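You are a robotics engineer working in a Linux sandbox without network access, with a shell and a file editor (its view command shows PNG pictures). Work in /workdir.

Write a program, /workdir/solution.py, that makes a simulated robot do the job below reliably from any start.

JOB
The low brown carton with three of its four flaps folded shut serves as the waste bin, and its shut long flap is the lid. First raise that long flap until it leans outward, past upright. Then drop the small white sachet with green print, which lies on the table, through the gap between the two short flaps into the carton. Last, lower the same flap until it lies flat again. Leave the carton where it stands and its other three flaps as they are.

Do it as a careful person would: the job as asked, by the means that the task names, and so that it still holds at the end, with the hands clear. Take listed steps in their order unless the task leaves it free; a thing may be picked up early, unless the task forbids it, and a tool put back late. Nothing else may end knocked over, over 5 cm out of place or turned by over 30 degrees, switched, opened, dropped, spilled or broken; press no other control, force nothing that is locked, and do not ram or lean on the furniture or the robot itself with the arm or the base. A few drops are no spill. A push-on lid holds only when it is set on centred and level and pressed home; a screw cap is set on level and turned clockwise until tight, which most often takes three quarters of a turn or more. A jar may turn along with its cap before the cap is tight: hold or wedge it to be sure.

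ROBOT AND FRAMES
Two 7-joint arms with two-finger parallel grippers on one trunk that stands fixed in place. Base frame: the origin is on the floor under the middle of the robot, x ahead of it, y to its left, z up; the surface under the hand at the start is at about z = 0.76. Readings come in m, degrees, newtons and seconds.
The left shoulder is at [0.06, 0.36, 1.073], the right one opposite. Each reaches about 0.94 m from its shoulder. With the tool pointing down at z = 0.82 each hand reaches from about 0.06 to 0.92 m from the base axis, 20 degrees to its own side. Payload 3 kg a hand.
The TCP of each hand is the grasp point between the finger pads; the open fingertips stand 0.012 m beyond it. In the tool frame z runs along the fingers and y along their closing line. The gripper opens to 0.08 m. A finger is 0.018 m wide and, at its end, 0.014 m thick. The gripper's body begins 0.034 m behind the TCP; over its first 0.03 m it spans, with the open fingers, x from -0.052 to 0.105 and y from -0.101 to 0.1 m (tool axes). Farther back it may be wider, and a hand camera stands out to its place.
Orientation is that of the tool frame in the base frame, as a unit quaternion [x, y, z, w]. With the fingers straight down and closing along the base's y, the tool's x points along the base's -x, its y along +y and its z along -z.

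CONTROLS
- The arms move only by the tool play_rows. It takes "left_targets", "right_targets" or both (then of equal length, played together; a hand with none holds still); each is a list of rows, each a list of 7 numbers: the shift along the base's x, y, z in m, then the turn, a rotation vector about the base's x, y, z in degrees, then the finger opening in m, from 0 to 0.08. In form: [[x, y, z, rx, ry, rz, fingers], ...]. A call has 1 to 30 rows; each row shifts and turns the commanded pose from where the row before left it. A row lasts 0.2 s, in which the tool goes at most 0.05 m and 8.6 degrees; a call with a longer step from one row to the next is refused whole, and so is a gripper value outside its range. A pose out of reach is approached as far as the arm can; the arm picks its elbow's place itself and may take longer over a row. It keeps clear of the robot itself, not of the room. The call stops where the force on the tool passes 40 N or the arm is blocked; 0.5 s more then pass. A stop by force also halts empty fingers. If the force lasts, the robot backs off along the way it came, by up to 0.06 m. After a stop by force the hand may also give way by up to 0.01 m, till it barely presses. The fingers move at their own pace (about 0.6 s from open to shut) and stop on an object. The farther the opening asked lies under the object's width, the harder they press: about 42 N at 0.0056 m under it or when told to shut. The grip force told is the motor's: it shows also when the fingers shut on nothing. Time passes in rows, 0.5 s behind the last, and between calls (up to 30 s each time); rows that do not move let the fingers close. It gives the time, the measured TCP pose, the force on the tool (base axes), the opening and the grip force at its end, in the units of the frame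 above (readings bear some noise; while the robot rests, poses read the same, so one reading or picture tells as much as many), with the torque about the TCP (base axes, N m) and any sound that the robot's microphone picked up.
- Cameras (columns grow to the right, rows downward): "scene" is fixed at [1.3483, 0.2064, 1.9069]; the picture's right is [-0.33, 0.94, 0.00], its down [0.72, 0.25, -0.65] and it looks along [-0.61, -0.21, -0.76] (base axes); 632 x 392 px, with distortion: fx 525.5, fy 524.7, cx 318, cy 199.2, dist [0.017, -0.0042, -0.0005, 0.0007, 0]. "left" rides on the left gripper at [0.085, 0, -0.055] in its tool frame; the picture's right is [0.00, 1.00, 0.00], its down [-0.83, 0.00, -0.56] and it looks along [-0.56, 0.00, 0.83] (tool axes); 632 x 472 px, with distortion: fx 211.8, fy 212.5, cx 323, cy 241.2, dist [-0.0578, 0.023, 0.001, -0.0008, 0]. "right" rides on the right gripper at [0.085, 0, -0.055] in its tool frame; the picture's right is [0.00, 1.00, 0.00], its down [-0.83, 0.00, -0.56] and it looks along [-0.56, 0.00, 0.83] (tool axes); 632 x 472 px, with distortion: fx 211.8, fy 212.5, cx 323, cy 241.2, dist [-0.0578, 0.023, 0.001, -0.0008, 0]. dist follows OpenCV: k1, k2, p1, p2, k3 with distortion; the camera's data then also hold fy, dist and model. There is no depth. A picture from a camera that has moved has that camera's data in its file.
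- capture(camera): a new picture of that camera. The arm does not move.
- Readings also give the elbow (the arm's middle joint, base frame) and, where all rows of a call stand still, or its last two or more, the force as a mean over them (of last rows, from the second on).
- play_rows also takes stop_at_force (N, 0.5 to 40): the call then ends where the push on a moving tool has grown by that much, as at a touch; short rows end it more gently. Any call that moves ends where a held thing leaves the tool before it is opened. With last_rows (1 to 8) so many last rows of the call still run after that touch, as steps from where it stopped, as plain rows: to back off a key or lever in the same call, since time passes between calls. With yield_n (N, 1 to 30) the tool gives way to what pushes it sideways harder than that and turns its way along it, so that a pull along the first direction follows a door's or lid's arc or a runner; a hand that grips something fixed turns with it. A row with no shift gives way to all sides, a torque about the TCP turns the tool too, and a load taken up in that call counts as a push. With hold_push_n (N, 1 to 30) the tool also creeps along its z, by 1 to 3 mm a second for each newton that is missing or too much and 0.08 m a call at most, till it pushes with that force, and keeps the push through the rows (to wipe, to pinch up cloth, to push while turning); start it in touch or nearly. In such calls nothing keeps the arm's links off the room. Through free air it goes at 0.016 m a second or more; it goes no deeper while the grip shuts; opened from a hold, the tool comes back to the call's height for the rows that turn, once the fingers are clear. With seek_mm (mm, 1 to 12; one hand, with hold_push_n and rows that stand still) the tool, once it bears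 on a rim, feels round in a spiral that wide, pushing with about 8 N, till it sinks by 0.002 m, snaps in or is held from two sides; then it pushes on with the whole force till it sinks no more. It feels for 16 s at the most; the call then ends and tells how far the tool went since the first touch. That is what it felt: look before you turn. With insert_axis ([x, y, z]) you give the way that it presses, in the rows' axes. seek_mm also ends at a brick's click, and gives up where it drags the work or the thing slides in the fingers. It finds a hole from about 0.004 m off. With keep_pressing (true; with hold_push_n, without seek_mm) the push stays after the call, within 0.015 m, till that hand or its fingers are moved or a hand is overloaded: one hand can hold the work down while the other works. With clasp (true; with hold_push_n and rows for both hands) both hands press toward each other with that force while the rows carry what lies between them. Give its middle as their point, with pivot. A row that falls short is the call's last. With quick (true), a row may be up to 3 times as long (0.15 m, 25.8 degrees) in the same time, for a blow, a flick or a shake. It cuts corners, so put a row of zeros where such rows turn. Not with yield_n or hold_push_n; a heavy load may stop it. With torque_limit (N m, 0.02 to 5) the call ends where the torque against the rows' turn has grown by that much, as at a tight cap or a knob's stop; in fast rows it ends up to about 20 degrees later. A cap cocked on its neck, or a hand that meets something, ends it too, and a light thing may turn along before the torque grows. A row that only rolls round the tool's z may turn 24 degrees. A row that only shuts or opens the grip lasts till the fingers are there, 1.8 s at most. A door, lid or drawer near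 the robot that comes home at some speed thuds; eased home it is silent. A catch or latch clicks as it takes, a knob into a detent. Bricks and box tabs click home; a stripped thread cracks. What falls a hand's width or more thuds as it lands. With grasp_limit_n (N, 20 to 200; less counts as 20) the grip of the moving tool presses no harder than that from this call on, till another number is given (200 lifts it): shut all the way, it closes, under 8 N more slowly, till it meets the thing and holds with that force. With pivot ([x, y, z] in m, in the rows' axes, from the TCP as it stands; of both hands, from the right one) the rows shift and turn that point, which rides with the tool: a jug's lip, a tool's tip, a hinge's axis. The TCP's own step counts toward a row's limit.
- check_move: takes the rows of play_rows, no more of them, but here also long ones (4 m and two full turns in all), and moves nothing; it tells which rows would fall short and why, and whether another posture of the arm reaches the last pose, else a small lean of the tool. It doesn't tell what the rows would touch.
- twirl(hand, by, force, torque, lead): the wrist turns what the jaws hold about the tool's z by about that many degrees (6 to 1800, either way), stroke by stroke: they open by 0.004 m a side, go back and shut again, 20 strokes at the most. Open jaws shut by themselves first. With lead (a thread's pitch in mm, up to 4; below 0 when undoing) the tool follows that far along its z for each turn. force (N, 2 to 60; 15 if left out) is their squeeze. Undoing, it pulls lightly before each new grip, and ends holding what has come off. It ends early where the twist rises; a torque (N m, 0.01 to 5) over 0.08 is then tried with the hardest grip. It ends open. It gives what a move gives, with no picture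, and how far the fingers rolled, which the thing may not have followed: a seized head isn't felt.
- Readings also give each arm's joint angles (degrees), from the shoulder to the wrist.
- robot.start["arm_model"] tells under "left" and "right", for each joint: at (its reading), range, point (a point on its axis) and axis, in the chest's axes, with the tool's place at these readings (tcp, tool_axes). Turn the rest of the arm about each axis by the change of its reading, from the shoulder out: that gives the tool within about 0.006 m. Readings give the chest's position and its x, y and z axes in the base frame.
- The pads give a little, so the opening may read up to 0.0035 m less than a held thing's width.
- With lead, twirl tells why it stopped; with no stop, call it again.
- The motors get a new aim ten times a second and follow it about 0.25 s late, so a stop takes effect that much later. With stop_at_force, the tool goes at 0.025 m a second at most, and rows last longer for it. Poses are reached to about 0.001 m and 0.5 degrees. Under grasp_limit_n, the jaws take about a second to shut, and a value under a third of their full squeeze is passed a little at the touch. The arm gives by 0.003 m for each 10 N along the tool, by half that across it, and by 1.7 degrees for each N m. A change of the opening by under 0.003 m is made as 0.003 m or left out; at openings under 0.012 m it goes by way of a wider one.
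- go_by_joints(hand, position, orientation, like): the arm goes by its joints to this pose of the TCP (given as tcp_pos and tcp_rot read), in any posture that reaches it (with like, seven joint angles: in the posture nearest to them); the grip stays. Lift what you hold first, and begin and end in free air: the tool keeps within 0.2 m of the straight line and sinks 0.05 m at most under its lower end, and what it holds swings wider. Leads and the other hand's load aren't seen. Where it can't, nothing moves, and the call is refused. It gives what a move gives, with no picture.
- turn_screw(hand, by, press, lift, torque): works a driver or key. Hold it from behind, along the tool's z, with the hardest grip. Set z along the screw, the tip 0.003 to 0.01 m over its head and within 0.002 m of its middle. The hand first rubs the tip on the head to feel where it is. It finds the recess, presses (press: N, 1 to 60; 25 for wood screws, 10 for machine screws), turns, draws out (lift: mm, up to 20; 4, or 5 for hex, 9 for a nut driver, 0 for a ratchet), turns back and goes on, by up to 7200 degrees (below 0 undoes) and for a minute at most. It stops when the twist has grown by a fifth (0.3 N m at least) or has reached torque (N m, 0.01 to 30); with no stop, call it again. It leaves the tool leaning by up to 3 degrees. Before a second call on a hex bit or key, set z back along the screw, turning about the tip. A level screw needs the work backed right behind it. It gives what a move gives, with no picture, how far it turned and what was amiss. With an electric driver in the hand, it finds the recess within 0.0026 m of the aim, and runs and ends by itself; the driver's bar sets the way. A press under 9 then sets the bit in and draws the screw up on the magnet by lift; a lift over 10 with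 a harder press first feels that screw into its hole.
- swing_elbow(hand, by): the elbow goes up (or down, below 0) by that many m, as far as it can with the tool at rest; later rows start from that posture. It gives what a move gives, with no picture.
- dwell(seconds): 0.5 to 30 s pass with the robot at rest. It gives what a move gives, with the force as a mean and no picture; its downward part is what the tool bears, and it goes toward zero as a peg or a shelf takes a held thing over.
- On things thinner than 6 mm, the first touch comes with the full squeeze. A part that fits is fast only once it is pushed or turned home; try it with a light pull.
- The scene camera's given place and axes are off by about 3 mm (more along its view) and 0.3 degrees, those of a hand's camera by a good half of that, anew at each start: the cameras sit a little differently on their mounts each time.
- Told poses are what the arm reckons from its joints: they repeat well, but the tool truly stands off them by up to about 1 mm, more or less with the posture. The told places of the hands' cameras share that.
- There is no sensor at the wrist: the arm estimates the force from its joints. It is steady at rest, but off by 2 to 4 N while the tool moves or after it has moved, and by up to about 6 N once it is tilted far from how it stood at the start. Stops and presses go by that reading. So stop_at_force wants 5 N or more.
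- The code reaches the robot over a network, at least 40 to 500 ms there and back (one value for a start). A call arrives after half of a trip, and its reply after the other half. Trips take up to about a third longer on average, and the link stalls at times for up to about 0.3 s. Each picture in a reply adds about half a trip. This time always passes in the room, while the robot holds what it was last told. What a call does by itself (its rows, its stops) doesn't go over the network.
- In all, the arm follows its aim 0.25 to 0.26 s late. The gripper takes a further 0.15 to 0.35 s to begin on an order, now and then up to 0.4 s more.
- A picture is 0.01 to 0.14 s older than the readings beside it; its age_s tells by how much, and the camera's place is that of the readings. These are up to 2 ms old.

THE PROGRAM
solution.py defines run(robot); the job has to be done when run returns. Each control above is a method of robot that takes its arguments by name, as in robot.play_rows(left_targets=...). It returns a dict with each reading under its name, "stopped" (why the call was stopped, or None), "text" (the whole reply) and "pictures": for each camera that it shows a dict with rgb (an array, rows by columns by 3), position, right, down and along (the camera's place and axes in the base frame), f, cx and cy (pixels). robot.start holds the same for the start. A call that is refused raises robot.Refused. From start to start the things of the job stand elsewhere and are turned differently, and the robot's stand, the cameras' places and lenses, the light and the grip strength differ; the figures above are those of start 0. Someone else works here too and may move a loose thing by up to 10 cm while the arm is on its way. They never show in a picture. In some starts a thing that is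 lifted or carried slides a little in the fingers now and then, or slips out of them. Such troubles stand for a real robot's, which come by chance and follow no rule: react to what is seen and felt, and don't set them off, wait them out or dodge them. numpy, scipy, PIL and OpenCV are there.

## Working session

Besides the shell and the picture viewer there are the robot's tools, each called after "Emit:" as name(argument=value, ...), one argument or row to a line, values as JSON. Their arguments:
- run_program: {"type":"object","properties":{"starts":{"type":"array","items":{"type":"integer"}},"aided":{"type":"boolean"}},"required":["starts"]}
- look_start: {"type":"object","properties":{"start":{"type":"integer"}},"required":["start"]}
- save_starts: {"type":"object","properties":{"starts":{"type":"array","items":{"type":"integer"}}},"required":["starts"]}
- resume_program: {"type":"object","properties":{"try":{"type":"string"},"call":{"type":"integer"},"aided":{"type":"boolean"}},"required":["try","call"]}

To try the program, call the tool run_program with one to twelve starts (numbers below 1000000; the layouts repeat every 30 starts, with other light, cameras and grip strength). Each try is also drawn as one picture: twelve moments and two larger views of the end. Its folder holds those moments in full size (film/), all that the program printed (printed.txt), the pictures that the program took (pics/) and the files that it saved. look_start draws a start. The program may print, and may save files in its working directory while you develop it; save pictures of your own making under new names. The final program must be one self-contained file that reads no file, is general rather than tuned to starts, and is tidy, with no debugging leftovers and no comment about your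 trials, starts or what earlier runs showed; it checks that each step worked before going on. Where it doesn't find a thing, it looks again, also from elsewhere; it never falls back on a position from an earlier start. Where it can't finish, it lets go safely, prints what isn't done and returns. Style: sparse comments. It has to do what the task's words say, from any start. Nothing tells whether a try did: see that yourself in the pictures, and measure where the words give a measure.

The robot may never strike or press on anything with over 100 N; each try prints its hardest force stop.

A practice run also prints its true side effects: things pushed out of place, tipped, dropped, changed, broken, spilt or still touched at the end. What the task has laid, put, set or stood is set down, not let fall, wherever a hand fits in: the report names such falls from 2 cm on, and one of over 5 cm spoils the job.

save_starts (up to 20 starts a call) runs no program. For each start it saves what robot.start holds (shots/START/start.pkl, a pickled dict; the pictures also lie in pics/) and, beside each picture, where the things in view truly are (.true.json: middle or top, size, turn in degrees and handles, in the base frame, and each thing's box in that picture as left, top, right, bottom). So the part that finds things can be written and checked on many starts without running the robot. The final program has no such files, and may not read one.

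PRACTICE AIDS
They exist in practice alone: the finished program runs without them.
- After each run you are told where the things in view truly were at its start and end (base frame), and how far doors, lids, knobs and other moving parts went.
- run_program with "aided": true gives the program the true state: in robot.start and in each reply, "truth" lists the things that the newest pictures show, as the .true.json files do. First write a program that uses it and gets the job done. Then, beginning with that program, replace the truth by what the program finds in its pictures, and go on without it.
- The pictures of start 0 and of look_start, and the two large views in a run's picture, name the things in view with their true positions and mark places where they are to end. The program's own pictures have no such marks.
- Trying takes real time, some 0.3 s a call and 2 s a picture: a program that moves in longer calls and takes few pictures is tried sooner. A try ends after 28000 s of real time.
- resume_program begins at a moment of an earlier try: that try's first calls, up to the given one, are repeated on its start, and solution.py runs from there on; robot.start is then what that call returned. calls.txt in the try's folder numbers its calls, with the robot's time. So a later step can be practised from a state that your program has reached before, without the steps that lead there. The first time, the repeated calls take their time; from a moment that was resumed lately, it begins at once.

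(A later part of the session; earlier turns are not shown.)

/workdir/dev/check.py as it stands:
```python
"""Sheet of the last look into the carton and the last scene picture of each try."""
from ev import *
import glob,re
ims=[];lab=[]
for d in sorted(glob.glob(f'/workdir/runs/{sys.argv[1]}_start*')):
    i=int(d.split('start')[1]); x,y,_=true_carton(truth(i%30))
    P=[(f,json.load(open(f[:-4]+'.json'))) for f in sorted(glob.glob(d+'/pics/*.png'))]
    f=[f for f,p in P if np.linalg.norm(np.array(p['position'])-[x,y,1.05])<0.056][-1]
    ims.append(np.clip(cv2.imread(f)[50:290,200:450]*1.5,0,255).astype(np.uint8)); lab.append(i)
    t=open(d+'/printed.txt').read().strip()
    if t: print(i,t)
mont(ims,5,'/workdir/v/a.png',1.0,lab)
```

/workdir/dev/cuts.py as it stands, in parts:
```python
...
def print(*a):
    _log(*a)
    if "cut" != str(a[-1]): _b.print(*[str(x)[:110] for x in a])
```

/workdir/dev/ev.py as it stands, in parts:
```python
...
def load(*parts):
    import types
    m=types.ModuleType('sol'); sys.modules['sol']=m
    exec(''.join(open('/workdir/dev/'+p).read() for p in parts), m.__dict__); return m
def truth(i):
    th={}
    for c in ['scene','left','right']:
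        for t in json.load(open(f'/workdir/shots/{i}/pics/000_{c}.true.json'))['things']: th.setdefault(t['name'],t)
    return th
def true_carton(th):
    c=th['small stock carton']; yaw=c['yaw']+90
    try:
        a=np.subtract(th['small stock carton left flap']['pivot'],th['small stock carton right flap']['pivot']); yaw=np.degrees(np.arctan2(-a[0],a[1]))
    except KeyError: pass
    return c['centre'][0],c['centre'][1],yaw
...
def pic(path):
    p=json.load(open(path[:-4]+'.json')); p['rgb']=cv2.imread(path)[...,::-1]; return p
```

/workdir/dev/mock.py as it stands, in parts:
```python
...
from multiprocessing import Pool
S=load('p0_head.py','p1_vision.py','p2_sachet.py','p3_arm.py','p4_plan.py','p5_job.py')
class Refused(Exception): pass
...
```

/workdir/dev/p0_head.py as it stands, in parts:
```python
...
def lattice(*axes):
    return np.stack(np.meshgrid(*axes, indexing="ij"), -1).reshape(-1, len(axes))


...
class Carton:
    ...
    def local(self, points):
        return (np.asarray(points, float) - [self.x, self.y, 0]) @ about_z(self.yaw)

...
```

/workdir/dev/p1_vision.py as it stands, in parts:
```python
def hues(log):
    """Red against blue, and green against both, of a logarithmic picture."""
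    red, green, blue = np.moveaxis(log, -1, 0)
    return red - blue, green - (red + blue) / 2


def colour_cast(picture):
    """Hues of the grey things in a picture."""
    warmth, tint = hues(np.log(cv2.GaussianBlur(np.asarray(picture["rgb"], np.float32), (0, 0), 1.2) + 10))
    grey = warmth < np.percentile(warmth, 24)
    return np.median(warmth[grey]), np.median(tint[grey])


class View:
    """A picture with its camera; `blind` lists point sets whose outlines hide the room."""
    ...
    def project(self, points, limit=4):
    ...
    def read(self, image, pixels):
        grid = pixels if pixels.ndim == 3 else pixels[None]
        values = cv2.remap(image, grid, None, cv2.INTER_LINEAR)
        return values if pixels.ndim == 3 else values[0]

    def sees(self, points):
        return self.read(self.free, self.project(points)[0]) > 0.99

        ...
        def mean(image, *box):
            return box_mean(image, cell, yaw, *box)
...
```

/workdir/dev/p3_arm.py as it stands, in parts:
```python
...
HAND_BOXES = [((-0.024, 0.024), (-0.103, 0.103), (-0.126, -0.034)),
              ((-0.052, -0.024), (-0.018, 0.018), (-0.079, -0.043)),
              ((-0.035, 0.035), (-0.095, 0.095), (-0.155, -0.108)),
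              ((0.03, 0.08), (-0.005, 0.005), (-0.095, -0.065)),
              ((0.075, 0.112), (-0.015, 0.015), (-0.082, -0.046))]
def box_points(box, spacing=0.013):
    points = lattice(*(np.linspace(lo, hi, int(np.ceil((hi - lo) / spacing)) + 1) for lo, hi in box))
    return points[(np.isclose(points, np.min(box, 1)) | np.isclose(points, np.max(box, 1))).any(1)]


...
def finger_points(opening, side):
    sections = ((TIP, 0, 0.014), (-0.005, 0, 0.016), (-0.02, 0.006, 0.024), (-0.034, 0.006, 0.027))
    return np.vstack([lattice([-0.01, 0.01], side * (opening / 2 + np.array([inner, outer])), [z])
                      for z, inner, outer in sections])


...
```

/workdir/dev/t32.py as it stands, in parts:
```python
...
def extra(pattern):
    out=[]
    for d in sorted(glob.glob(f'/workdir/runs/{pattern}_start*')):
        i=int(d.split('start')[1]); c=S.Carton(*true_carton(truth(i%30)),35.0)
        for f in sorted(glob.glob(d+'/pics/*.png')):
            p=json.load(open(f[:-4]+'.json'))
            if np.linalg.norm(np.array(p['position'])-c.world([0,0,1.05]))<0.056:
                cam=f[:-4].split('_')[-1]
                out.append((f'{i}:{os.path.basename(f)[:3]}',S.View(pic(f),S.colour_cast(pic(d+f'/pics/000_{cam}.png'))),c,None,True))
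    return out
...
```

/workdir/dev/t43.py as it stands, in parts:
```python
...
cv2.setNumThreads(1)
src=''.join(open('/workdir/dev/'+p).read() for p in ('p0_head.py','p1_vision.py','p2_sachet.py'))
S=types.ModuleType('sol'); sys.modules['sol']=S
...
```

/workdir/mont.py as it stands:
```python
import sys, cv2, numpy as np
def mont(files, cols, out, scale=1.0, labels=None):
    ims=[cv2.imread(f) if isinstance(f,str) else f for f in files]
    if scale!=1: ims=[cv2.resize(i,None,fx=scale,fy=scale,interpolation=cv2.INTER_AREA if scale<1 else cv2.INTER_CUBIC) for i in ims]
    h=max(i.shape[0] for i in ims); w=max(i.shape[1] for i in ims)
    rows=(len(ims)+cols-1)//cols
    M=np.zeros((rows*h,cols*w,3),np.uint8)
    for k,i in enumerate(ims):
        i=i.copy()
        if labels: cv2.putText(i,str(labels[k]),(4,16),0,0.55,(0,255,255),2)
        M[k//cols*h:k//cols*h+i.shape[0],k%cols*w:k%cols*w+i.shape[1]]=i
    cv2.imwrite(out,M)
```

View /workdir/v/a.png

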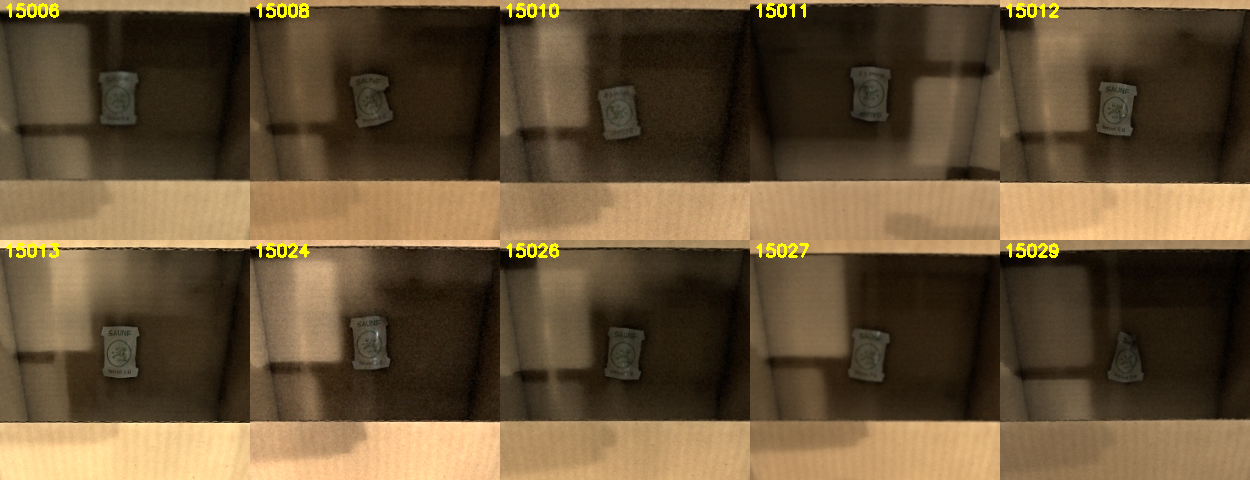

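Emit:
run_program(
  starts=[15000,15003,15007,15009,15014,15016,15018,15019,15021,15028],
)

```text
start 15000: the program ran to its end; ended at 154 s after 77 calls; force stops 0; side effects: none; picture: runs/039_start15000/film.png
truly, at the start (base frame, m): small stock carton back flap middle [0.669, -0.065, 0.912], turned to -90.0 degrees (shut -90.0, open 60.0); fennel sachet middle [0.801, 0.142, 0.763]; small stock carton middle [0.6, -0.072, 0.833], turned -84.0 degrees; small stock carton left flap middle [0.588, 0.046, 0.907], turned to -90.0 degrees (shut -90.0, open 60.0); small stock carton front flap middle [0.405, -0.092, 0.946], turned to 60.0 degrees (shut -90.0, open 60.0); small stock carton right flap middle [0.612, -0.19, 0.907], turned to -90.0 degrees (shut -90.0, open 60.0); thin parcel tape roll middle [0.55, 0.25, 0.778], turned -90.0 degrees; small kraft card middle [0.754, 0.479, 0.852], turned -90.0 degrees
truly, at the end (base frame, m): small stock carton back flap middle [0.669, -0.065, 0.912], turned to -90.0 degrees (shut -90.0, open 60.0); small stock carton middle [0.6, -0.072, 0.833], turned -84.0 degrees; small stock carton front flap middle [0.405, -0.092, 0.946], turned to 60.0 degrees (shut -90.0, open 60.0); small stock carton right flap middle [0.612, -0.19, 0.907], turned to -90.0 degrees (shut -90.0, open 60.0)
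truly, parts that move: small stock carton back flap turns from -90 (shut) to 60 (open) degrees: -90 at the start, -90 to 36.3 on the way, -90 at the end; small stock carton left flap turns from -90 (shut) to 60 (open) degrees: -90 at the start, -90 to -90 on the way, -90 at the end; small stock carton front flap turns from -90 (shut) to 60 (open) degrees: 60 at the start, 60 to 60 on the way, 60 at the end; small stock carton right flap turns from -90 (shut) to 60 (open) degrees: -90 at the start, -90 to -90 on the way, -90 at the end
Setback: the sachet hangs on a finger

start 15003: the program ran to its end; ended at 99 s after 50 calls; force stops 0; side effects: none; picture: runs/039_start15003/film.png
truly, at the start (base frame, m): small stock carton back flap middle [0.687, -0.131, 0.912], turned to -90.0 degrees (shut -90.0, open 60.0); fennel sachet middle [0.751, 0.092, 0.763]; small stock carton middle [0.618, -0.131, 0.833], turned -90.0 degrees; small stock carton right flap middle [0.618, -0.249, 0.907], turned to -90.0 degrees (shut -90.0, open 60.0); small stock carton front flap middle [0.422, -0.131, 0.946], turned to 60.0 degrees (shut -90.0, open 60.0); small stock carton left flap middle [0.618, -0.013, 0.907], turned to -90.0 degrees (shut -90.0, open 60.0); thin parcel tape roll middle [0.5, 0.2, 0.778], turned -90.0 degrees
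truly, at the end (base frame, m): small stock carton back flap middle [0.687, -0.131, 0.912], turned to -90.0 degrees (shut -90.0, open 60.0); small stock carton middle [0.618, -0.131, 0.833], turned -90.0 degrees; small stock carton front flap middle [0.422, -0.131, 0.946], turned to 60.0 degrees (shut -90.0, open 60.0); small stock carton right flap middle [0.618, -0.249, 0.907], turned to -90.0 degrees (shut -90.0, open 60.0)
truly, parts that move: small stock carton back flap turns from -90 (shut) to 60 (open) degrees: -90 at the start, -90 to 36.5 on the way, -90 at the end; small stock carton right flap turns from -90 (shut) to 60 (open) degrees: -90 at the start, -90 to -90 on the way, -90 at the end; small stock carton front flap turns from -90 (shut) to 60 (open) degrees: 60 at the start, 60 to 60 on the way, 60 at the end; small stock carton left flap turns from -90 (shut) to 60 (open) degrees: -90 at the start, -90 to -90 on the way, -90 at the end

start 15007: the program ran to its end; ended at 169 s after 80 calls; force stops 0; side effects: none; picture: runs/039_start15007/film.png
truly, at the start (base frame, m): small stock carton back flap middle [0.617, -0.145, 0.912], turned to -90.0 degrees (shut -90.0, open 60.0); fennel sachet middle [0.701, 0.142, 0.763]; small stock carton middle [0.548, -0.146, 0.833], turned -89.0 degrees; small stock carton right flap middle [0.549, -0.264, 0.907], turned to -90.0 degrees (shut -90.0, open 60.0); small stock carton left flap middle [0.547, -0.028, 0.907], turned to -90.0 degrees (shut -90.0, open 60.0); small stock carton front flap middle [0.352, -0.148, 0.946], turned to 60.0 degrees (shut -90.0, open 60.0); thin parcel tape roll middle [0.45, 0.25, 0.778], turned -90.0 degrees
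truly, at the end (base frame, m): small stock carton back flap middle [0.617, -0.145, 0.912], turned to -90.0 degrees (shut -90.0, open 60.0); small stock carton middle [0.548, -0.146, 0.833], turned -89.0 degrees; small stock carton right flap middle [0.549, -0.265, 0.907], turned to -90.0 degrees (shut -90.0, open 60.0); small stock carton front flap middle [0.352, -0.148, 0.946], turned to 60.0 degrees (shut -90.0, open 60.0); small kraft card middle [0.654, 0.479, 0.852], turned -90.0 degrees
truly, parts that move: small stock carton back flap turns from -90 (shut) to 60 (open) degrees: -90 at the start, -90 to 35.5 on the way, -90 at the end; small stock carton right flap turns from -90 (shut) to 60 (open) degrees: -90 at the start, -90 to -90 on the way, -90 at the end; small stock carton left flap turns from -90 (shut) to 60 (open) degrees: -90 at the start, -90 to -90 on the way, -90 at the end; small stock carton front flap turns from -90 (shut) to 60 (open) degrees: 60 at the start, 60 to 60 on the way, 60 at the end
The sachet was let go in the gap, but could not be seen inside the carton.

start 15009: the program ran to its end; ended at 97 s after 51 calls; force stops 0; side effects: none; picture: runs/039_start15009/film.png
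truly, at the start (base frame, m): small stock carton back flap middle [0.656, -0.18, 0.912], turned to -90.0 degrees (shut -90.0, open 60.0); fennel sachet middle [0.801, 0.092, 0.763]; small stock carton middle [0.587, -0.177, 0.833], turned -92.0 degrees; small stock carton front flap middle [0.391, -0.169, 0.946], turned to 60.0 degrees (shut -90.0, open 60.0); small stock carton right flap middle [0.582, -0.295, 0.907], turned to -90.0 degrees (shut -90.0, open 60.0); small stock carton left flap middle [0.592, -0.059, 0.907], turned to -90.0 degrees (shut -90.0, open 60.0)
truly, at the end (base frame, m): small stock carton back flap middle [0.656, -0.18, 0.912], turned to -90.0 degrees (shut -90.0, open 60.0); small stock carton middle [0.587, -0.177, 0.833], turned -92.0 degrees; small stock carton front flap middle [0.391, -0.169, 0.946], turned to 60.0 degrees (shut -90.0, open 60.0); small stock carton right flap middle [0.582, -0.295, 0.907], turned to -90.0 degrees (shut -90.0, open 60.0)
truly, parts that move: small stock carton back flap turns from -90 (shut) to 60 (open) degrees: -90 at the start, -90 to 36.9 on the way, -90 at the end; small stock carton front flap turns from -90 (shut) to 60 (open) degrees: 60 at the start, 60 to 60 on the way, 60 at the end; small stock carton right flap turns from -90 (shut) to 60 (open) degrees: -90 at the start, -90 to -90 on the way, -90 at the end; small stock carton left flap turns from -90 (shut) to 60 (open) degrees: -90 at the start, -90 to -90 on the way, -90 at the end

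start 15014: the program ran to its end; ended at 116 s after 50 calls; force stops 0; side effects: none; picture: runs/039_start15014/film.png
truly, at the start (base frame, m): small stock carton back flap middle [0.715, -0.125, 0.912], turned to -90.0 degrees (shut -90.0, open 60.0); fennel sachet middle [0.801, 0.142, 0.763]; small stock carton middle [0.646, -0.125, 0.833], turned -90.0 degrees; small stock carton right flap middle [0.647, -0.244, 0.907], turned to -90.0 degrees (shut -90.0, open 60.0); small stock carton left flap middle [0.645, -0.007, 0.907], turned to -90.0 degrees (shut -90.0, open 60.0); small stock carton front flap middle [0.45, -0.127, 0.946], turned to 60.0 degrees (shut -90.0, open 60.0)
truly, at the end (base frame, m): small stock carton back flap middle [0.715, -0.125, 0.912], turned to -90.0 degrees (shut -90.0, open 60.0); small stock carton middle [0.646, -0.125, 0.833], turned -90.0 degrees; small stock carton front flap middle [0.45, -0.127, 0.946], turned to 60.0 degrees (shut -90.0, open 60.0); small stock carton right flap middle [0.647, -0.244, 0.907], turned to -90.0 degrees (shut -90.0, open 60.0)
truly, parts that move: small stock carton back flap turns from -90 (shut) to 60 (open) degrees: -90 at the start, -90 to 36.9 on the way, -90 at the end; small stock carton right flap turns from -90 (shut) to 60 (open) degrees: -90 at the start, -90 to -90 on the way, -90 at the end; small stock carton left flap turns from -90 (shut) to 60 (open) degrees: -90 at the start, -90 to -90 on the way, -90 at the end; small stock carton front flap turns from -90 (shut) to 60 (open) degrees: 60 at the start, 60 to 60 on the way, 60 at the end

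start 15016: the program ran to its end; ended at 110 s after 50 calls; force stops 0; side effects: none; picture: runs/039_start15016/film.png
truly, at the start (base frame, m): small stock carton back flap middle [0.681, -0.126, 0.912], turned to -90.0 degrees (shut -90.0, open 60.0); fennel sachet middle [0.751, 0.142, 0.763]; small stock carton middle [0.612, -0.124, 0.833], turned -92.0 degrees; small stock carton front flap middle [0.416, -0.119, 0.946], turned to 60.0 degrees (shut -90.0, open 60.0); small stock carton right flap middle [0.609, -0.243, 0.907], turned to -90.0 degrees (shut -90.0, open 60.0); small stock carton left flap middle [0.615, -0.006, 0.907], turned to -90.0 degrees (shut -90.0, open 60.0)
truly, at the end (base frame, m): small stock carton back flap middle [0.681, -0.126, 0.912], turned to -90.0 degrees (shut -90.0, open 60.0); small stock carton middle [0.612, -0.124, 0.833], turned -92.0 degrees; small stock carton right flap middle [0.609, -0.243, 0.907], turned to -90.0 degrees (shut -90.0, open 60.0); small stock carton front flap middle [0.416, -0.119, 0.946], turned to 60.0 degrees (shut -90.0, open 60.0)
truly, parts that move: small stock carton back flap turns from -90 (shut) to 60 (open) degrees: -90 at the start, -90 to 36.2 on the way, -90 at the end; small stock carton front flap turns from -90 (shut) to 60 (open) degrees: 60 at the start, 60 to 60 on the way, 60 at the end; small stock carton right flap turns from -90 (shut) to 60 (open) degrees: -90 at the start, -90 to -90 on the way, -90 at the end; small stock carton left flap turns from -90 (shut) to 60 (open) degrees: -90 at the start, -90 to -90 on the way, -90 at the end

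start 15018: the program ran to its end; ended at 105 s after 51 calls; force stops 0; side effects: none; picture: runs/039_start15018/film.png
truly, at the start (base frame, m): small stock carton back flap middle [0.679, -0.013, 0.912], turned to -90.0 degrees (shut -90.0, open 60.0); fennel sachet middle [0.801, 0.142, 0.763]; small stock carton middle [0.61, -0.009, 0.833], turned -93.0 degrees; small stock carton left flap middle [0.616, 0.109, 0.907], turned to -90.0 degrees (shut -90.0, open 60.0); small stock carton right flap middle [0.604, -0.127, 0.907], turned to -90.0 degrees (shut -90.0, open 60.0); small stock carton front flap middle [0.414, 0.0, 0.946], turned to 60.0 degrees (shut -90.0, open 60.0)
truly, at the end (base frame, m): small stock carton back flap middle [0.679, -0.012, 0.912], turned to -90.0 degrees (shut -90.0, open 60.0); small stock carton middle [0.61, -0.009, 0.833], turned -93.0 degrees
truly, parts that move: small stock carton back flap turns from -90 (shut) to 60 (open) degrees: -90 at the start, -90 to 36.8 on the way, -90 at the end; small stock carton left flap turns from -90 (shut) to 60 (open) degrees: -90 at the start, -90 to -90 on the way, -90 at the end; small stock carton right flap turns from -90 (shut) to 60 (open) degrees: -90 at the start, -90 to -90 on the way, -90 at the end; small stock carton front flap turns from -90 (shut) to 60 (open) degrees: 60 at the start, 60 to 60 on the way, 60 at the end

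start 15019: the program ran to its end; ended at 111 s after 50 calls; force stops 0; side effects: none; picture: runs/039_start15019/film.png
truly, at the start (base frame, m): small stock carton back flap middle [0.708, -0.179, 0.912], turned to -90.0 degrees (shut -90.0, open 60.0); fennel sachet middle [0.801, 0.092, 0.763]; small stock carton middle [0.639, -0.181, 0.833], turned -89.0 degrees; small stock carton left flap middle [0.636, -0.063, 0.907], turned to -90.0 degrees (shut -90.0, open 60.0); small stock carton front flap middle [0.443, -0.186, 0.946], turned to 60.0 degrees (shut -90.0, open 60.0); small stock carton right flap middle [0.642, -0.299, 0.907], turned to -90.0 degrees (shut -90.0, open 60.0); thin parcel tape roll middle [0.55, 0.2, 0.778], turned -90.0 degrees
truly, at the end (base frame, m): small stock carton back flap middle [0.708, -0.179, 0.912], turned to -90.0 degrees (shut -90.0, open 60.0); small stock carton middle [0.639, -0.181, 0.833], turned -89.0 degrees; small stock carton front flap middle [0.443, -0.186, 0.946], turned to 60.0 degrees (shut -90.0, open 60.0); small stock carton right flap middle [0.642, -0.299, 0.907], turned to -90.0 degrees (shut -90.0, open 60.0)
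truly, parts that move: small stock carton back flap turns from -90 (shut) to 60 (open) degrees: -90 at the start, -90 to 35.5 on the way, -90 at the end; small stock carton left flap turns from -90 (shut) to 60 (open) degrees: -90 at the start, -90 to -90 on the way, -90 at the end; small stock carton front flap turns from -90 (shut) to 60 (open) degrees: 60 at the start, 60 to 60 on the way, 60 at the end; small stock carton right flap turns from -90 (shut) to 60 (open) degrees: -90 at the start, -90 to -90 on the way, -90 at the end

start 15021: the program ran to its end; ended at 103 s after 51 calls; force stops 0; side effects: none; picture: runs/039_start15021/film.png
truly, at the start (base frame, m): small stock carton back flap middle [0.525, -0.088, 0.912], turned to -90.0 degrees (shut -90.0, open 60.0); fennel sachet middle [0.601, 0.142, 0.763]; small stock carton middle [0.456, -0.085, 0.833], turned -93.0 degrees; small stock carton right flap middle [0.451, -0.203, 0.907], turned to -90.0 degrees (shut -90.0, open 60.0); small stock carton left flap middle [0.461, 0.033, 0.907], turned to -90.0 degrees (shut -90.0, open 60.0); narrow foam corner middle [0.614, -0.457, 0.822], turned 146.0 degrees
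truly, at the end (base frame, m): small stock carton back flap middle [0.525, -0.088, 0.912], turned to -90.0 degrees (shut -90.0, open 60.0); small stock carton middle [0.456, -0.085, 0.833], turned -93.0 degrees; small stock carton right flap middle [0.451, -0.203, 0.907], turned to -90.0 degrees (shut -90.0, open 60.0); small kraft card middle [0.554, 0.479, 0.852], turned -90.0 degrees; medium kraft card middle [0.573, 0.494, 0.85], turned -81.0 degrees; medium kraft card middle [0.574, 0.496, 0.849], turned -79.0 degrees; medium kraft card middle [0.569, 0.496, 0.847], turned -82.0 degrees; medium kraft card middle [0.575, 0.498, 0.848], turned -85.0 degrees; medium kraft card middle [0.571, 0.499, 0.846], turned -79.0 degrees; medium kraft card middle [0.572, 0.5, 0.844], turned -83.0 degrees; foam corner middle [0.562, -0.653, 0.877], turned 162.0 degrees; medium card bundle middle [0.594, 0.515, 0.826], turned -83.0 degrees; narrow foam corner middle [0.614, -0.457, 0.822], turned 146.0 degrees
truly, parts that move: small stock carton back flap turns from -90 (shut) to 60 (open) degrees: -90 at the start, -90 to 36.4 on the way, -90 at the end; small stock carton right flap turns from -90 (shut) to 60 (open) degrees: -90 at the start, -90 to -90 on the way, -90 at the end; small stock carton left flap turns from -90 (shut) to 60 (open) degrees: -90 at the start, -90 to -90 on the way, -90 at the end; small stock carton front flap turns from -90 (shut) to 60 (open) degrees: 60 at the start, 60 to 60 on the way, 60 at the end

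start 15028: the program ran to its end; ended at 110 s after 50 calls; force stops 0; side effects: none; picture: runs/039_start15028/film.png
truly, at the start (base frame, m): small stock carton back flap middle [0.686, -0.145, 0.912], turned to -90.0 degrees (shut -90.0, open 60.0); fennel sachet middle [0.801, 0.142, 0.763]; small stock carton middle [0.617, -0.145, 0.833], turned -90.0 degrees; small stock carton front flap middle [0.421, -0.144, 0.946], turned to 60.0 degrees (shut -90.0, open 60.0); small stock carton right flap middle [0.617, -0.264, 0.907], turned to -90.0 degrees (shut -90.0, open 60.0); small stock carton left flap middle [0.617, -0.027, 0.907], turned to -90.0 degrees (shut -90.0, open 60.0)
truly, at the end (base frame, m): small stock carton back flap middle [0.686, -0.145, 0.912], turned to -90.0 degrees (shut -90.0, open 60.0); small stock carton middle [0.617, -0.145, 0.833], turned -90.0 degrees; small stock carton front flap middle [0.421, -0.144, 0.946], turned to 60.0 degrees (shut -90.0, open 60.0); small stock carton right flap middle [0.617, -0.264, 0.907], turned to -90.0 degrees (shut -90.0, open 60.0)
truly, parts that move: small stock carton back flap turns from -90 (shut) to 60 (open) degrees: -90 at the start, -90 to 36.5 on the way, -90 at the end; small stock carton front flap turns from -90 (shut) to 60 (open) degrees: 60 at the start, 60 to 60 on the way, 60 at the end; small stock carton right flap turns from -90 (shut) to 60 (open) degrees: -90 at the start, -90 to -90 on the way, -90 at the end; small stock carton left flap turns from -90 (shut) to 60 (open) degrees: -90 at the start, -90 to -90 on the way, -90 at the end
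```

```bash
cd /workdir/dev; python3 check.py 039; for s in 15000 15007; do ls ../runs/039_start$s/pics/*.png | sed 's/.*pics.//;s/.png//' | tr '\n' ' '; echo; done; sed -n 30,70p ../runs/039_start15000/calls.txt | tr '\n' ';'
```

```text
000_left 000_right 000_scene 004_scene 005_right 006_left 009_left 010_scene 012_left 013_scene 015_left 027_right 028_scene 036_scene 037_right 038_left 040_left 041_scene 045_left 048_left 050_left 054_left 057_left 059_left 063_left 066_left 068_left 072_left 078_scene 079_right 080_left 081_scene 082_right 083_left 085_right 086_scene 094_scene 095_right 096_left 
000_left 000_right 000_scene 004_scene 005_right 006_left 009_right 010_scene 020_scene 021_right 022_left 024_left 026_scene 028_left 029_scene 032_left 043_left 044_scene 048_left 053_right 056_right 058_right 061_scene 062_right 063_left 066_left 068_left 071_left 073_left 077_right 080_right 082_right 085_right 087_scene 088_right 089_left 091_right 092_scene 100_scene 101_right 102_left 
30 61.0 s play_rows;31 61.2 s capture;32 61.6 s capture;33 68.2 s play_rows;34 70.1 s play_rows;35 70.3 s capture;36 74.7 s play_rows;37 74.9 s capture;38 79.2 s play_rows;39 79.4 s capture;40 82.5 s play_rows;41 84.0 s play_rows;42 84.2 s capture;43 88.5 s play_rows;44 88.8 s capture;45 93.2 s play_rows;46 93.4 s capture;47 96.5 s play_rows;48 98.0 s play_rows;49 98.2 s capture;50 102.6 s play_rows;51 102.8 s capture;52 107.2 s play_rows;53 107.5 s capture;54 110.6 s play_rows;55 112.3 s play_rows;56 112.6 s capture;57 114.0 s dwell;58 118.8 s play_rows;59 120.0 s dwell;60 124.5 s play_rows;61 124.8 s capture;62 125.2 s capture;63 125.5 s capture;64 126.2 s capture;65 126.5 s capture;66 126.9 s capture;67 131.7 s play_rows;68 131.9 s capture;69 132.2 s capture;70 137.3 s play_rows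;Traceback (most recent call last):
  File "/workdir/dev/check.py", line 8, in <module>
    f=[f for f,p in P if np.linalg.norm(np.array(p['position'])-[x,y,1.05])<0.056][-1]
      ~~~~~~~~~~~~~~~~~~~~~~~~~~~~~~~~~~~~~~~~~~~~~~~~~~~~~~~~~~~~~~~~~~~~~~~~~~~~^^^^
IndexError: list index out of range
```

View /workdir/v/a.png

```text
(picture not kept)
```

```bash
cd /workdir/runs/039_start15000; python3 - <<'E'
import cv2, numpy as np
names=['040_left','045_left','048_left','072_left','079_right','080_left','082_right','083_left','078_scene']
ims=[cv2.resize(cv2.imread(f'pics/{n}.png'),(632,472)) for n in names]
for im,n in zip(ims,names):
    cv2.putText(im,n,(5,25),0,0.8,(0,255,255),2)
g=np.vstack([np.hstack(ims[:3]),np.hstack(ims[3:6]),np.hstack(ims[6:])])
g=(255*(g/255.)**0.75).astype(np.uint8)
cv2.imwrite('/workdir/v/b.png',g)
E
```

```text
(no output)
```

View /workdir/v/b.png

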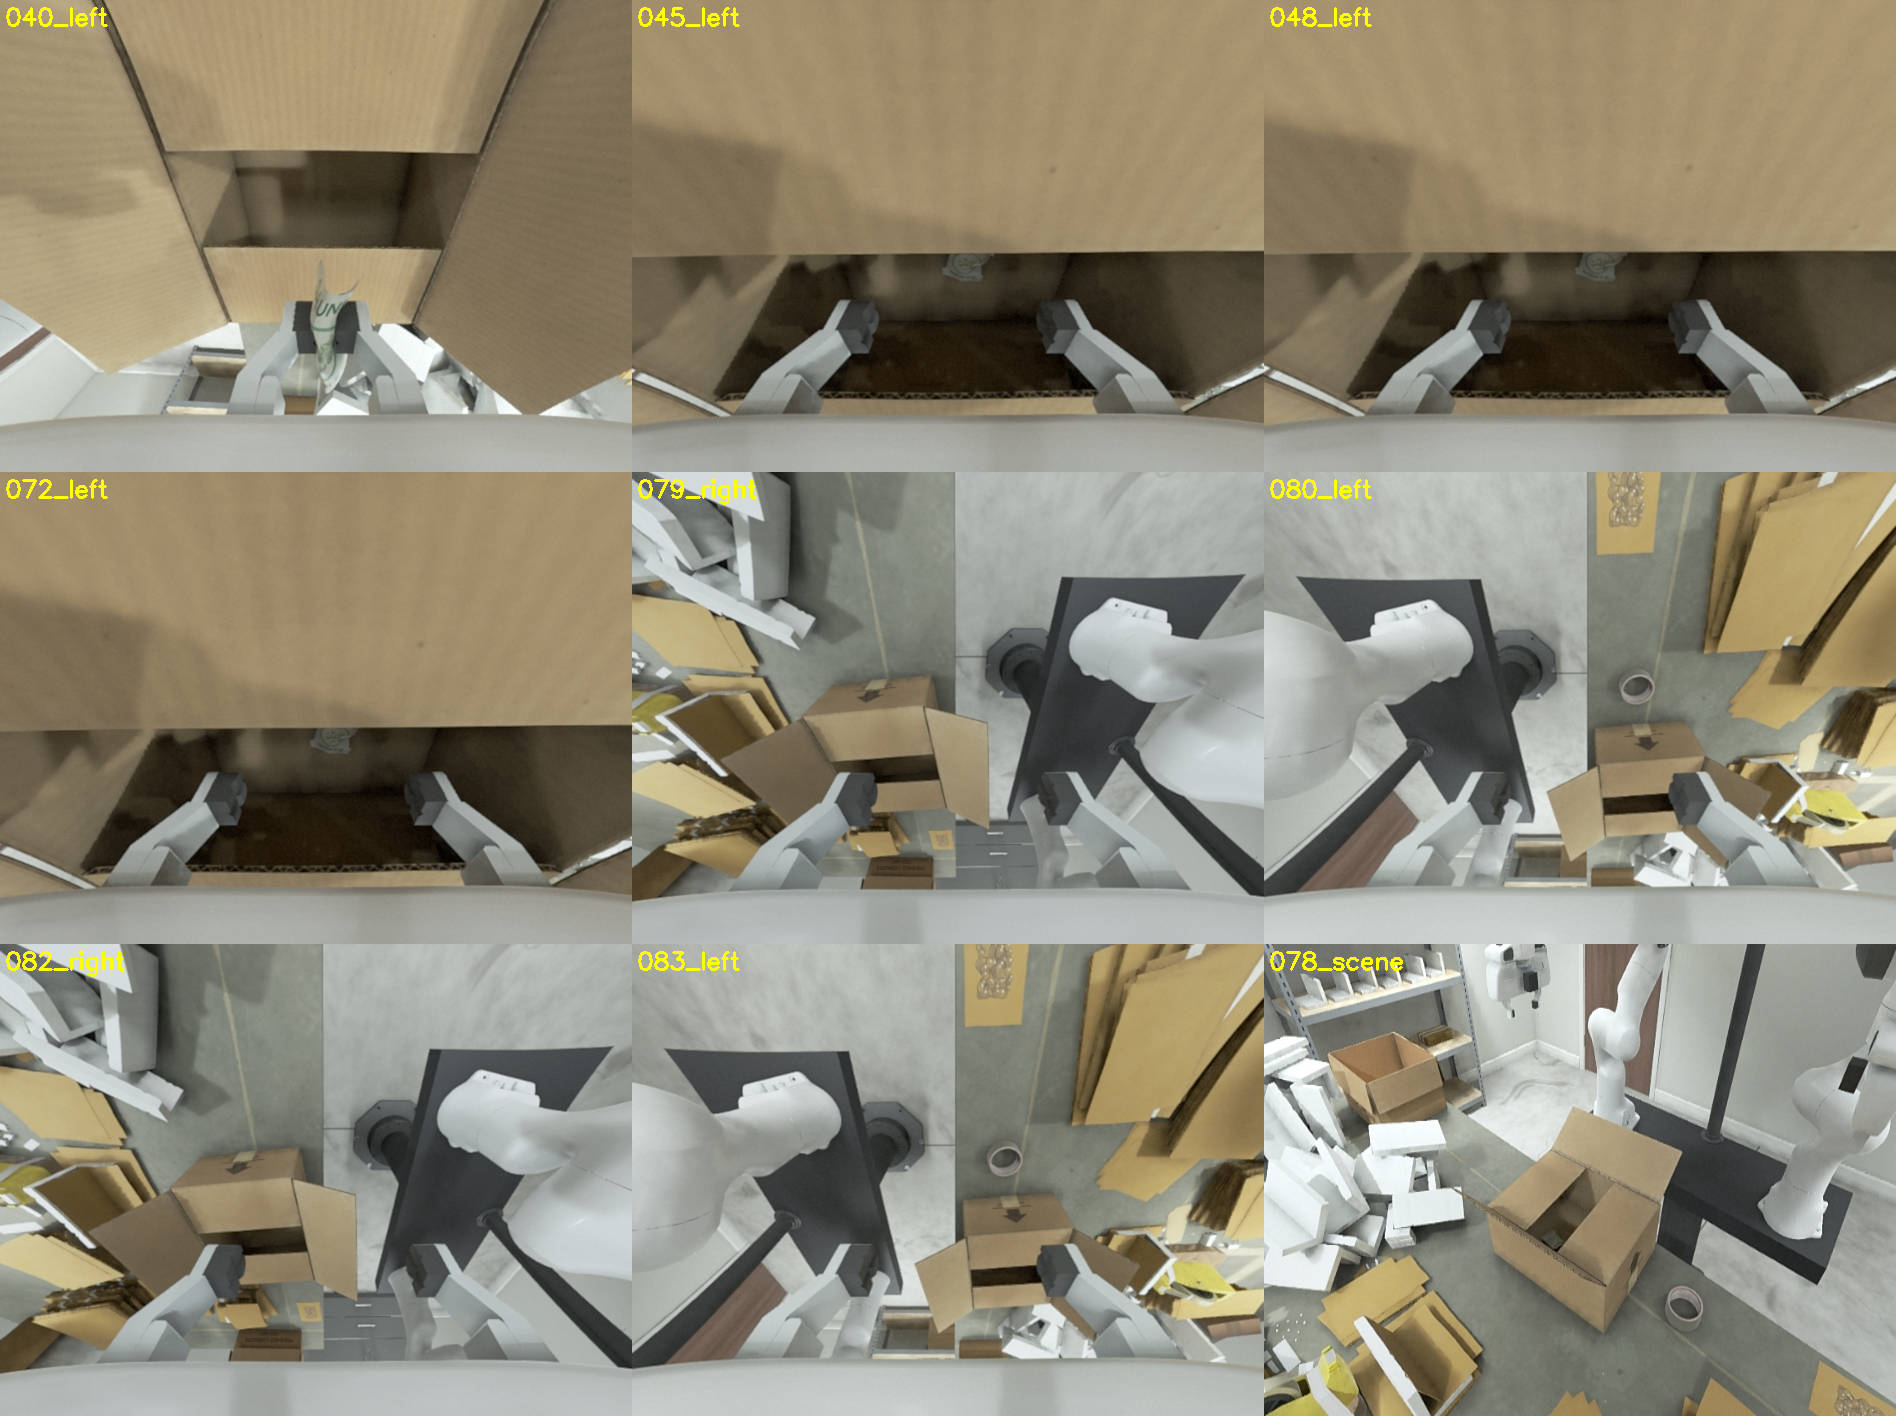

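```bash
cd /workdir/runs/039_start15007; python3 - <<'E'
import cv2, numpy as np
names=['043_left','048_left','053_right','056_right','058_right','061_scene']
ims=[cv2.resize(cv2.imread(f'pics/{n}.png'),(632,472)) for n in names]
for im,n in zip(ims,names):
    cv2.putText(im,n,(5,25),0,0.8,(0,255,255),2)
g=np.vstack([np.hstack(ims[:3]),np.hstack(ims[3:6])])
g=(255*(g/255.)**0.65).astype(np.uint8)
cv2.imwrite('/workdir/v/b.png',g)
E
```

```text
(no output)
```

View /workdir/v/b.png

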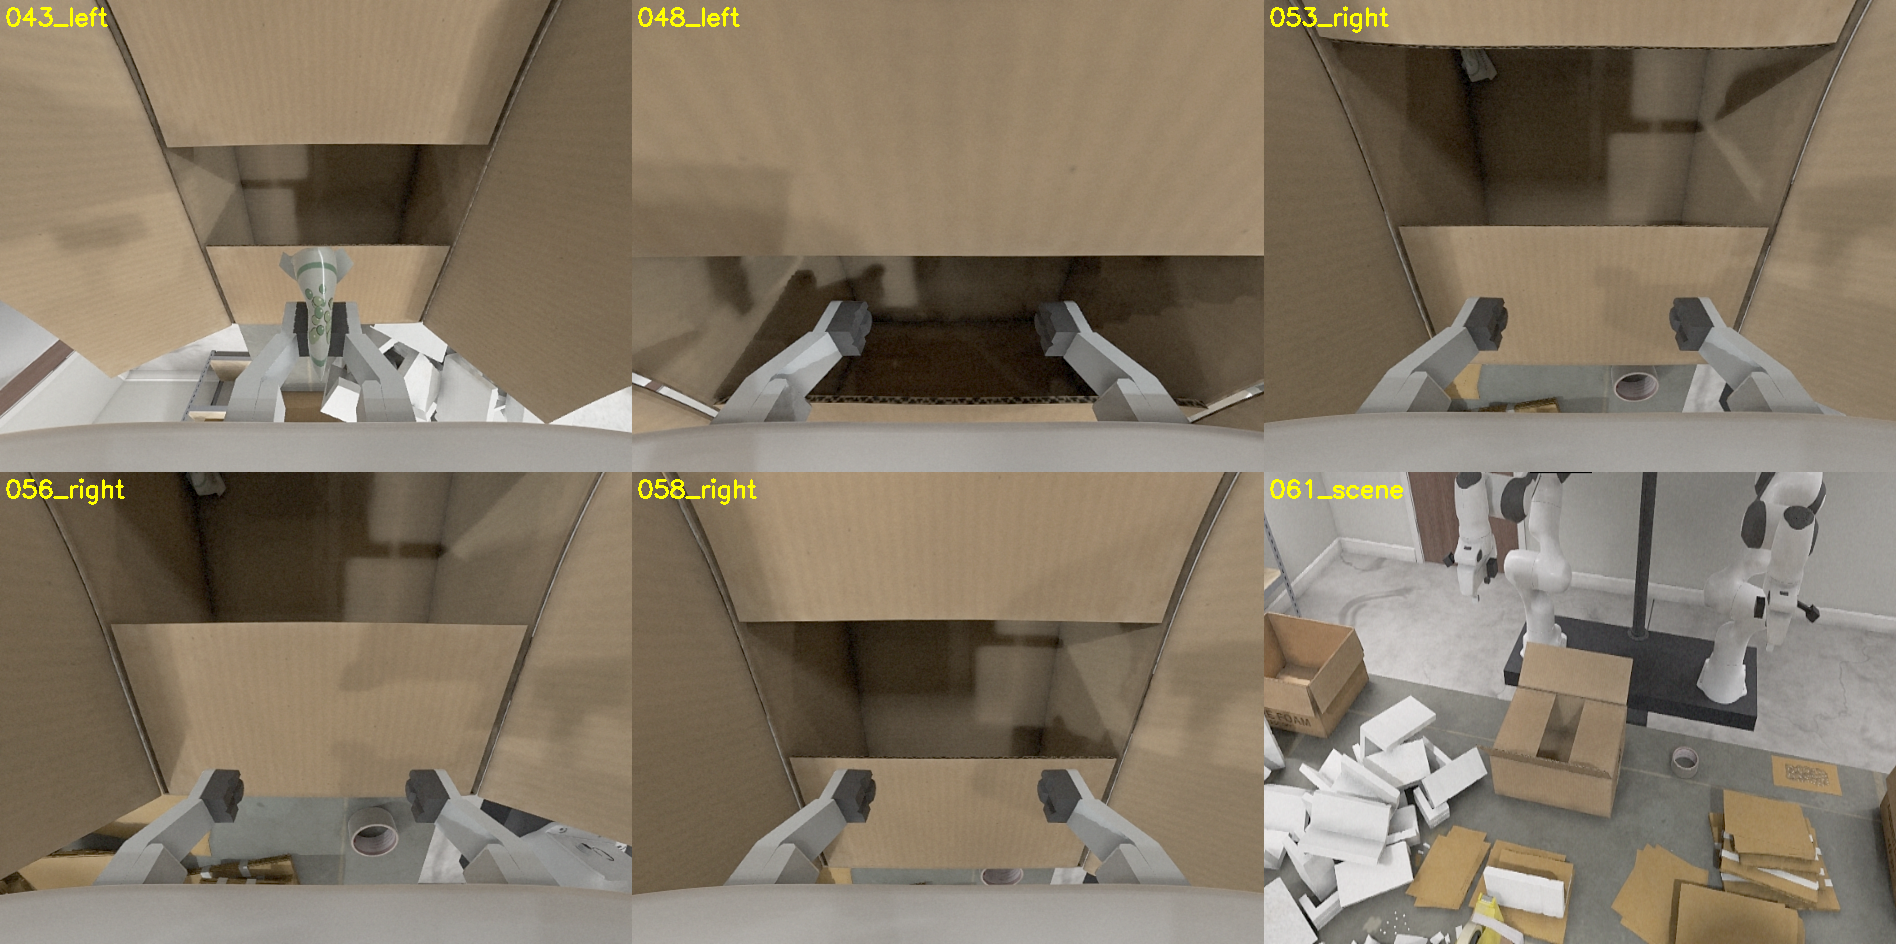

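```bash
cd /workdir/dev; grep -n "def plan_drop" -A42 p4_plan.py; grep -ln "clings\|cling" t*.py; ls -d ../runs/* | sed 's/.*runs.//' | awk -F_ '{print $1}' | uniq -c | tail -22 | tr '\n' ' '; ls -d ../runs/02[3-9]* ../runs/03[1-4]* | sed 's/.*runs.//' | tr '\n' ' '
```

```text
44:def plan_drop(arm, carton, held):
45-    """(cost, pose) that brings the point `held` of the tool into the middle of the gap."""
46-    poses, costs = [], []
47-    heading = arm.heading(carton.world([0, 0, 0]))
48-    for turn, tilt, z in lattice([-90, 90], range(0, 31, 5), [0.89, 0.90, 0.91]):
49-        poses.append(make_pose(carton.world([0, 0, z]), carton.yaw + turn, tilt, heading, held))
50-        costs.append(0.5 * (turn * arm.side > 0) + tilt / 30 + 20 * (z - 0.89))
51-    return cheapest(arm, poses, np.array(costs), carton, 0.006, back=0.1, fingers=False)
52-
53-
54-def plan_shake(arm, carton, heading):
55-    """The ends of a level stroke through the hand's pose that keeps the fingers off the gap's edges."""
56-    shifts = np.arange(-8, 9) * 0.005
57-    poses = np.array([shifted(arm.pose, about_z(heading) @ [shift, 0, 0]) for shift in shifts])
58-    free = np.abs(carton.local(poses[:, :3])[:, 1]) < HALF_GAP - 0.02
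59-    free &= (arm.body_clearance(poses, carton) > 0.005) & (arm.stretch(poses) < STRETCH_LIMIT)
60-    return poses[free | (shifts == 0)][[0, -1]]
61-
62-
63-def plan_look(arm, carton, spot):
64-    """(cost, pose) in which the hand's camera looks down from a spot."""
65-    yaws = carton.yaw + np.arange(0, 360, 90)
66-    poses = [make_pose(spot, yaw, -12, yaw, CAMERA) for yaw in yaws]
67-    return cheapest(arm, poses, np.abs(wrap(yaws - arm.pose[5])) / 180, carton, 0.015)
68-
69-
70-def plan_aside(arm, carton, clutter):
71-    """(cost, pose) just over bare table beside the carton, out of the way of the lid and the other hand."""
72-    spots = carton.world(lattice(np.arange(-0.1, 0.25, 0.02), arm.side * np.arange(0.32, 0.5, 0.02), [TABLE + 0.004]))
73-    poses = np.array([make_pose(spot, carton.yaw - arm.side * 90, point=(0, 0, TIP)) for spot in spots])
74-    way = np.linalg.norm(spots[:, :2] - arm.pose[:2], axis=1)
75-    cost = 3 * way - 20 * np.minimum(clutter.distance(spots), 0.08) + 2 * crowding(poses, clutter)
76-    return cheapest(arm, poses, cost, replace(carton, lid=RAISED), 0.03, back=0.2)
77-
78-
79-def lid_pose(arm, carton, angle, finger, gap=0.0):
80-    """Pose in which the near (-1) or far (1) finger bears on the lid, or stands `gap` off it.
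81-
82-    While the finger leans over the lid's edge it carries that edge; beyond, its tip pushes the lid's face.
83-    """
84-    tilt = 40 if finger < 0 else np.interp(angle, [SHUT, RAISED], [-5, 23])
85-    v = 0 if finger < 0 else 0.1 * np.sign(carton.local(arm.shoulder)[1])
86-    if finger * (angle + tilt) > 0:
tail.py
      1 015       5 016       1 020      10 021      10 022       1 023       1 024       1 025       1 026       8 027       1 028       1 029      10 030       1 031       1 032       1 033       1 034       8 035      10 036      10 037      10 038      10 039 023_start9004 024_start9004 025_start9002 026_start9004 027_start9002 027_start9004 027_start9015 027_start9016 027_start9019 027_start9020 027_start9023 027_start9028 028_start9020 029_start9023 031_start9020 032_start9023 033_start9004 034_start9002 
```

```bash
cd /workdir/dev; cat > t44.py <<'E'
from ev import *
import glob,os
from scipy.spatial.transform import Rotation as R
S=load('p0_head.py','p1_vision.py','p2_sachet.py','p3_arm.py')
import inspect
A=np.array([[0,1,0],[-0.83,0,-0.56],[-0.56,0,0.83]]); A/=np.linalg.norm(A,axis=1,keepdims=True)
def views():
    for d in sorted(glob.glob('/workdir/runs/0[23]*_start*')):
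        i=int(d.split('start')[1]); c=S.Carton(*true_carton(truth(i%30)),35.0)
        for f in sorted(glob.glob(d+'/pics/*[tt].png')):
            p=json.load(open(f[:-4]+'.json'))
            if abs(p['position'][2]-0.96)>0.05: continue
            T=np.array([p[k] for k in('right','down','along')]).T@A   # tool axes in base
            tcp=np.array(p['position'])-T@[0.085,0,-0.055]
            l=c.local(tcp)
            if abs(l[0])<0.05 and abs(l[1])<0.045 and l[2]<0.92:
                cam=f[:-4].split('_')[-1]; f0=d+f'/pics/000_{cam}.png'
                if not os.path.exists(f0): continue
                yield os.path.basename(d).replace('_start',':')+':'+os.path.basename(f)[:3],S.View(pic(f),S.colour_cast(pic(f0))),tcp,T
V=list(views()); pickle.dump([(n,v.picture,(float(np.median(S.hues(v.log)[0]-v.warmth)),float(np.median(S.hues(v.log)[1]-v.tint))),t,T) for n,v,t,T in V],open('cling.pkl','wb'))
print(len(V))
E
python3 t44.py; grep -n "def outlines" -A22 p3_arm.py; grep -n "^def in_base" -A5 p3_arm.py;  grep -n "^def tool_axes" -A6 p3_arm.py; grep -n "^def finger" -A10 p3_arm.py
```

```text
117
161:    def outlines(self, camera):
162-        """Point sets round the parts of this arm that may stand in a camera's view."""
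163-        parts = [finger_points(self.opening, side) * [1.15, 1, 1] for side in (-1, 1)]
164-        if self.shut():
165-            parts.append(lattice([-0.04, 0.04], [-0.015, 0.015], [-0.015, 0.02]))
166-        if camera == self.name:
167-            return [in_base(self.pose, p) for p in parts + [box_points(HAND_BOXES[0])]]
168-        parts = [in_base(self.pose, p) for p in parts + [lattice(*box) for box in HAND_BOXES]]
169-        middles, radii = self.links(self.pose[None])
170-        ball = unit(lattice(*[[-1, 0, 1]] * 3))
171-        balls = [m + r * ball for m, r in zip(middles[0], radii)]
172-        balls += [self.posture(self.pose[None])[0][0] + 0.07 * ball, self.shoulder + 0.07 * ball]
173-        return parts + [np.vstack(pair) for pair in zip(balls[:-1], balls[1:])]
174-
175-    def play(self, poses, step=0.04, **options):
176-        """Follows the poses; returns why the robot stopped, or None."""
177-        path = densify([self.pose, *poses], step)
178-        axes = Rotation.from_matrix(tool_axes(path))
179-        rows = np.column_stack([np.diff(path[:, :3], axis=0), (axes[1:] * axes[:-1].inv()).as_rotvec(degrees=True),
180-                                np.full(len(path) - 1, self.aim)])
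181-        for first in range(0, len(rows), 30):
182-            reply = self.robot.play_rows(**{f"{self.name}_targets": rows[first:first + 30].tolist()}, **options)
183-            self.note(reply)
54:def in_base(poses, points):
55-    poses = np.asarray(poses, float)
56-    return poses[..., None, :3] + points @ np.swapaxes(tool_axes(poses), -1, -2)
57-
58-
59-def densify(poses, step, turn=8.0):
32:def tool_axes(poses):
33-    poses = np.asarray(poses, float)
34-    lean = Rotation.from_rotvec(poses[..., [3, 4, 5]] * [1, 1, 0], degrees=True)
35-    turn = Rotation.from_rotvec(poses[..., [3, 4, 5]] * [0, 0, 1], degrees=True)
36-    return (lean * turn).as_matrix() @ DOWN
37-
38-
26:def finger_points(opening, side):
27-    sections = ((TIP, 0, 0.014), (-0.005, 0, 0.016), (-0.02, 0.006, 0.024), (-0.034, 0.006, 0.027))
28-    return np.vstack([lattice([-0.01, 0.01], side * (opening / 2 + np.array([inner, outer])), [z])
29-                      for z, inner, outer in sections])
30-
31-
32-def tool_axes(poses):
33-    poses = np.asarray(poses, float)
34-    lean = Rotation.from_rotvec(poses[..., [3, 4, 5]] * [1, 1, 0], degrees=True)
35-    turn = Rotation.from_rotvec(poses[..., [3, 4, 5]] * [0, 0, 1], degrees=True)
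36-    return (lean * turn).as_matrix() @ DOWN
```

```bash
cd /workdir/dev; cat > t45.py <<'E'
from ev import *
S=load('p0_head.py','p1_vision.py','p2_sachet.py','p3_arm.py')
V=pickle.load(open('cling.pkl','rb')); ims=[];lab=[];neg=[]
ys,zs=np.arange(-0.06,0.06,0.001),np.arange(-0.02,0.045,0.001)
for n,p,cast,t,T in V:
    parts=[S.finger_points(0.08,s)*[1.15,1,1] for s in(-1,1)]+[S.box_points(S.HAND_BOXES[0])]
    v=S.View(p,cast,[t+q@T.T for q in parts])
    pts=(t+S.lattice([0.01],ys,zs)@T.T); ok=v.sees(pts); px=v.project(pts[ok])[0]
    light,warm=v.read(v.log[...,2],px),v.read(v.warmth,px)
    m=(warm<0.2)&(light>np.median(light)+0.3)
    if m.mean()>0.002:
        im=np.ascontiguousarray(p['rgb'][...,::-1]).copy(); im=(255*(im/255.)**0.7).astype(np.uint8)
        for x,y in px[m][::2]: im[int(y),int(x)]=(0,0,255)
        if not (n.startswith('039:15000') and n[-3:]>'048'):
            ims.append(im[200:420,150:500]); lab.append(n+' %.3f'%m.mean())
    else: neg.append(m.mean())
print(len(ims),len(neg),max(neg))
mont(ims,5,'/workdir/v/b.png',1.0,lab)
E
python3 t45.py
```

```text
21 88 0.0018388498829822802
```

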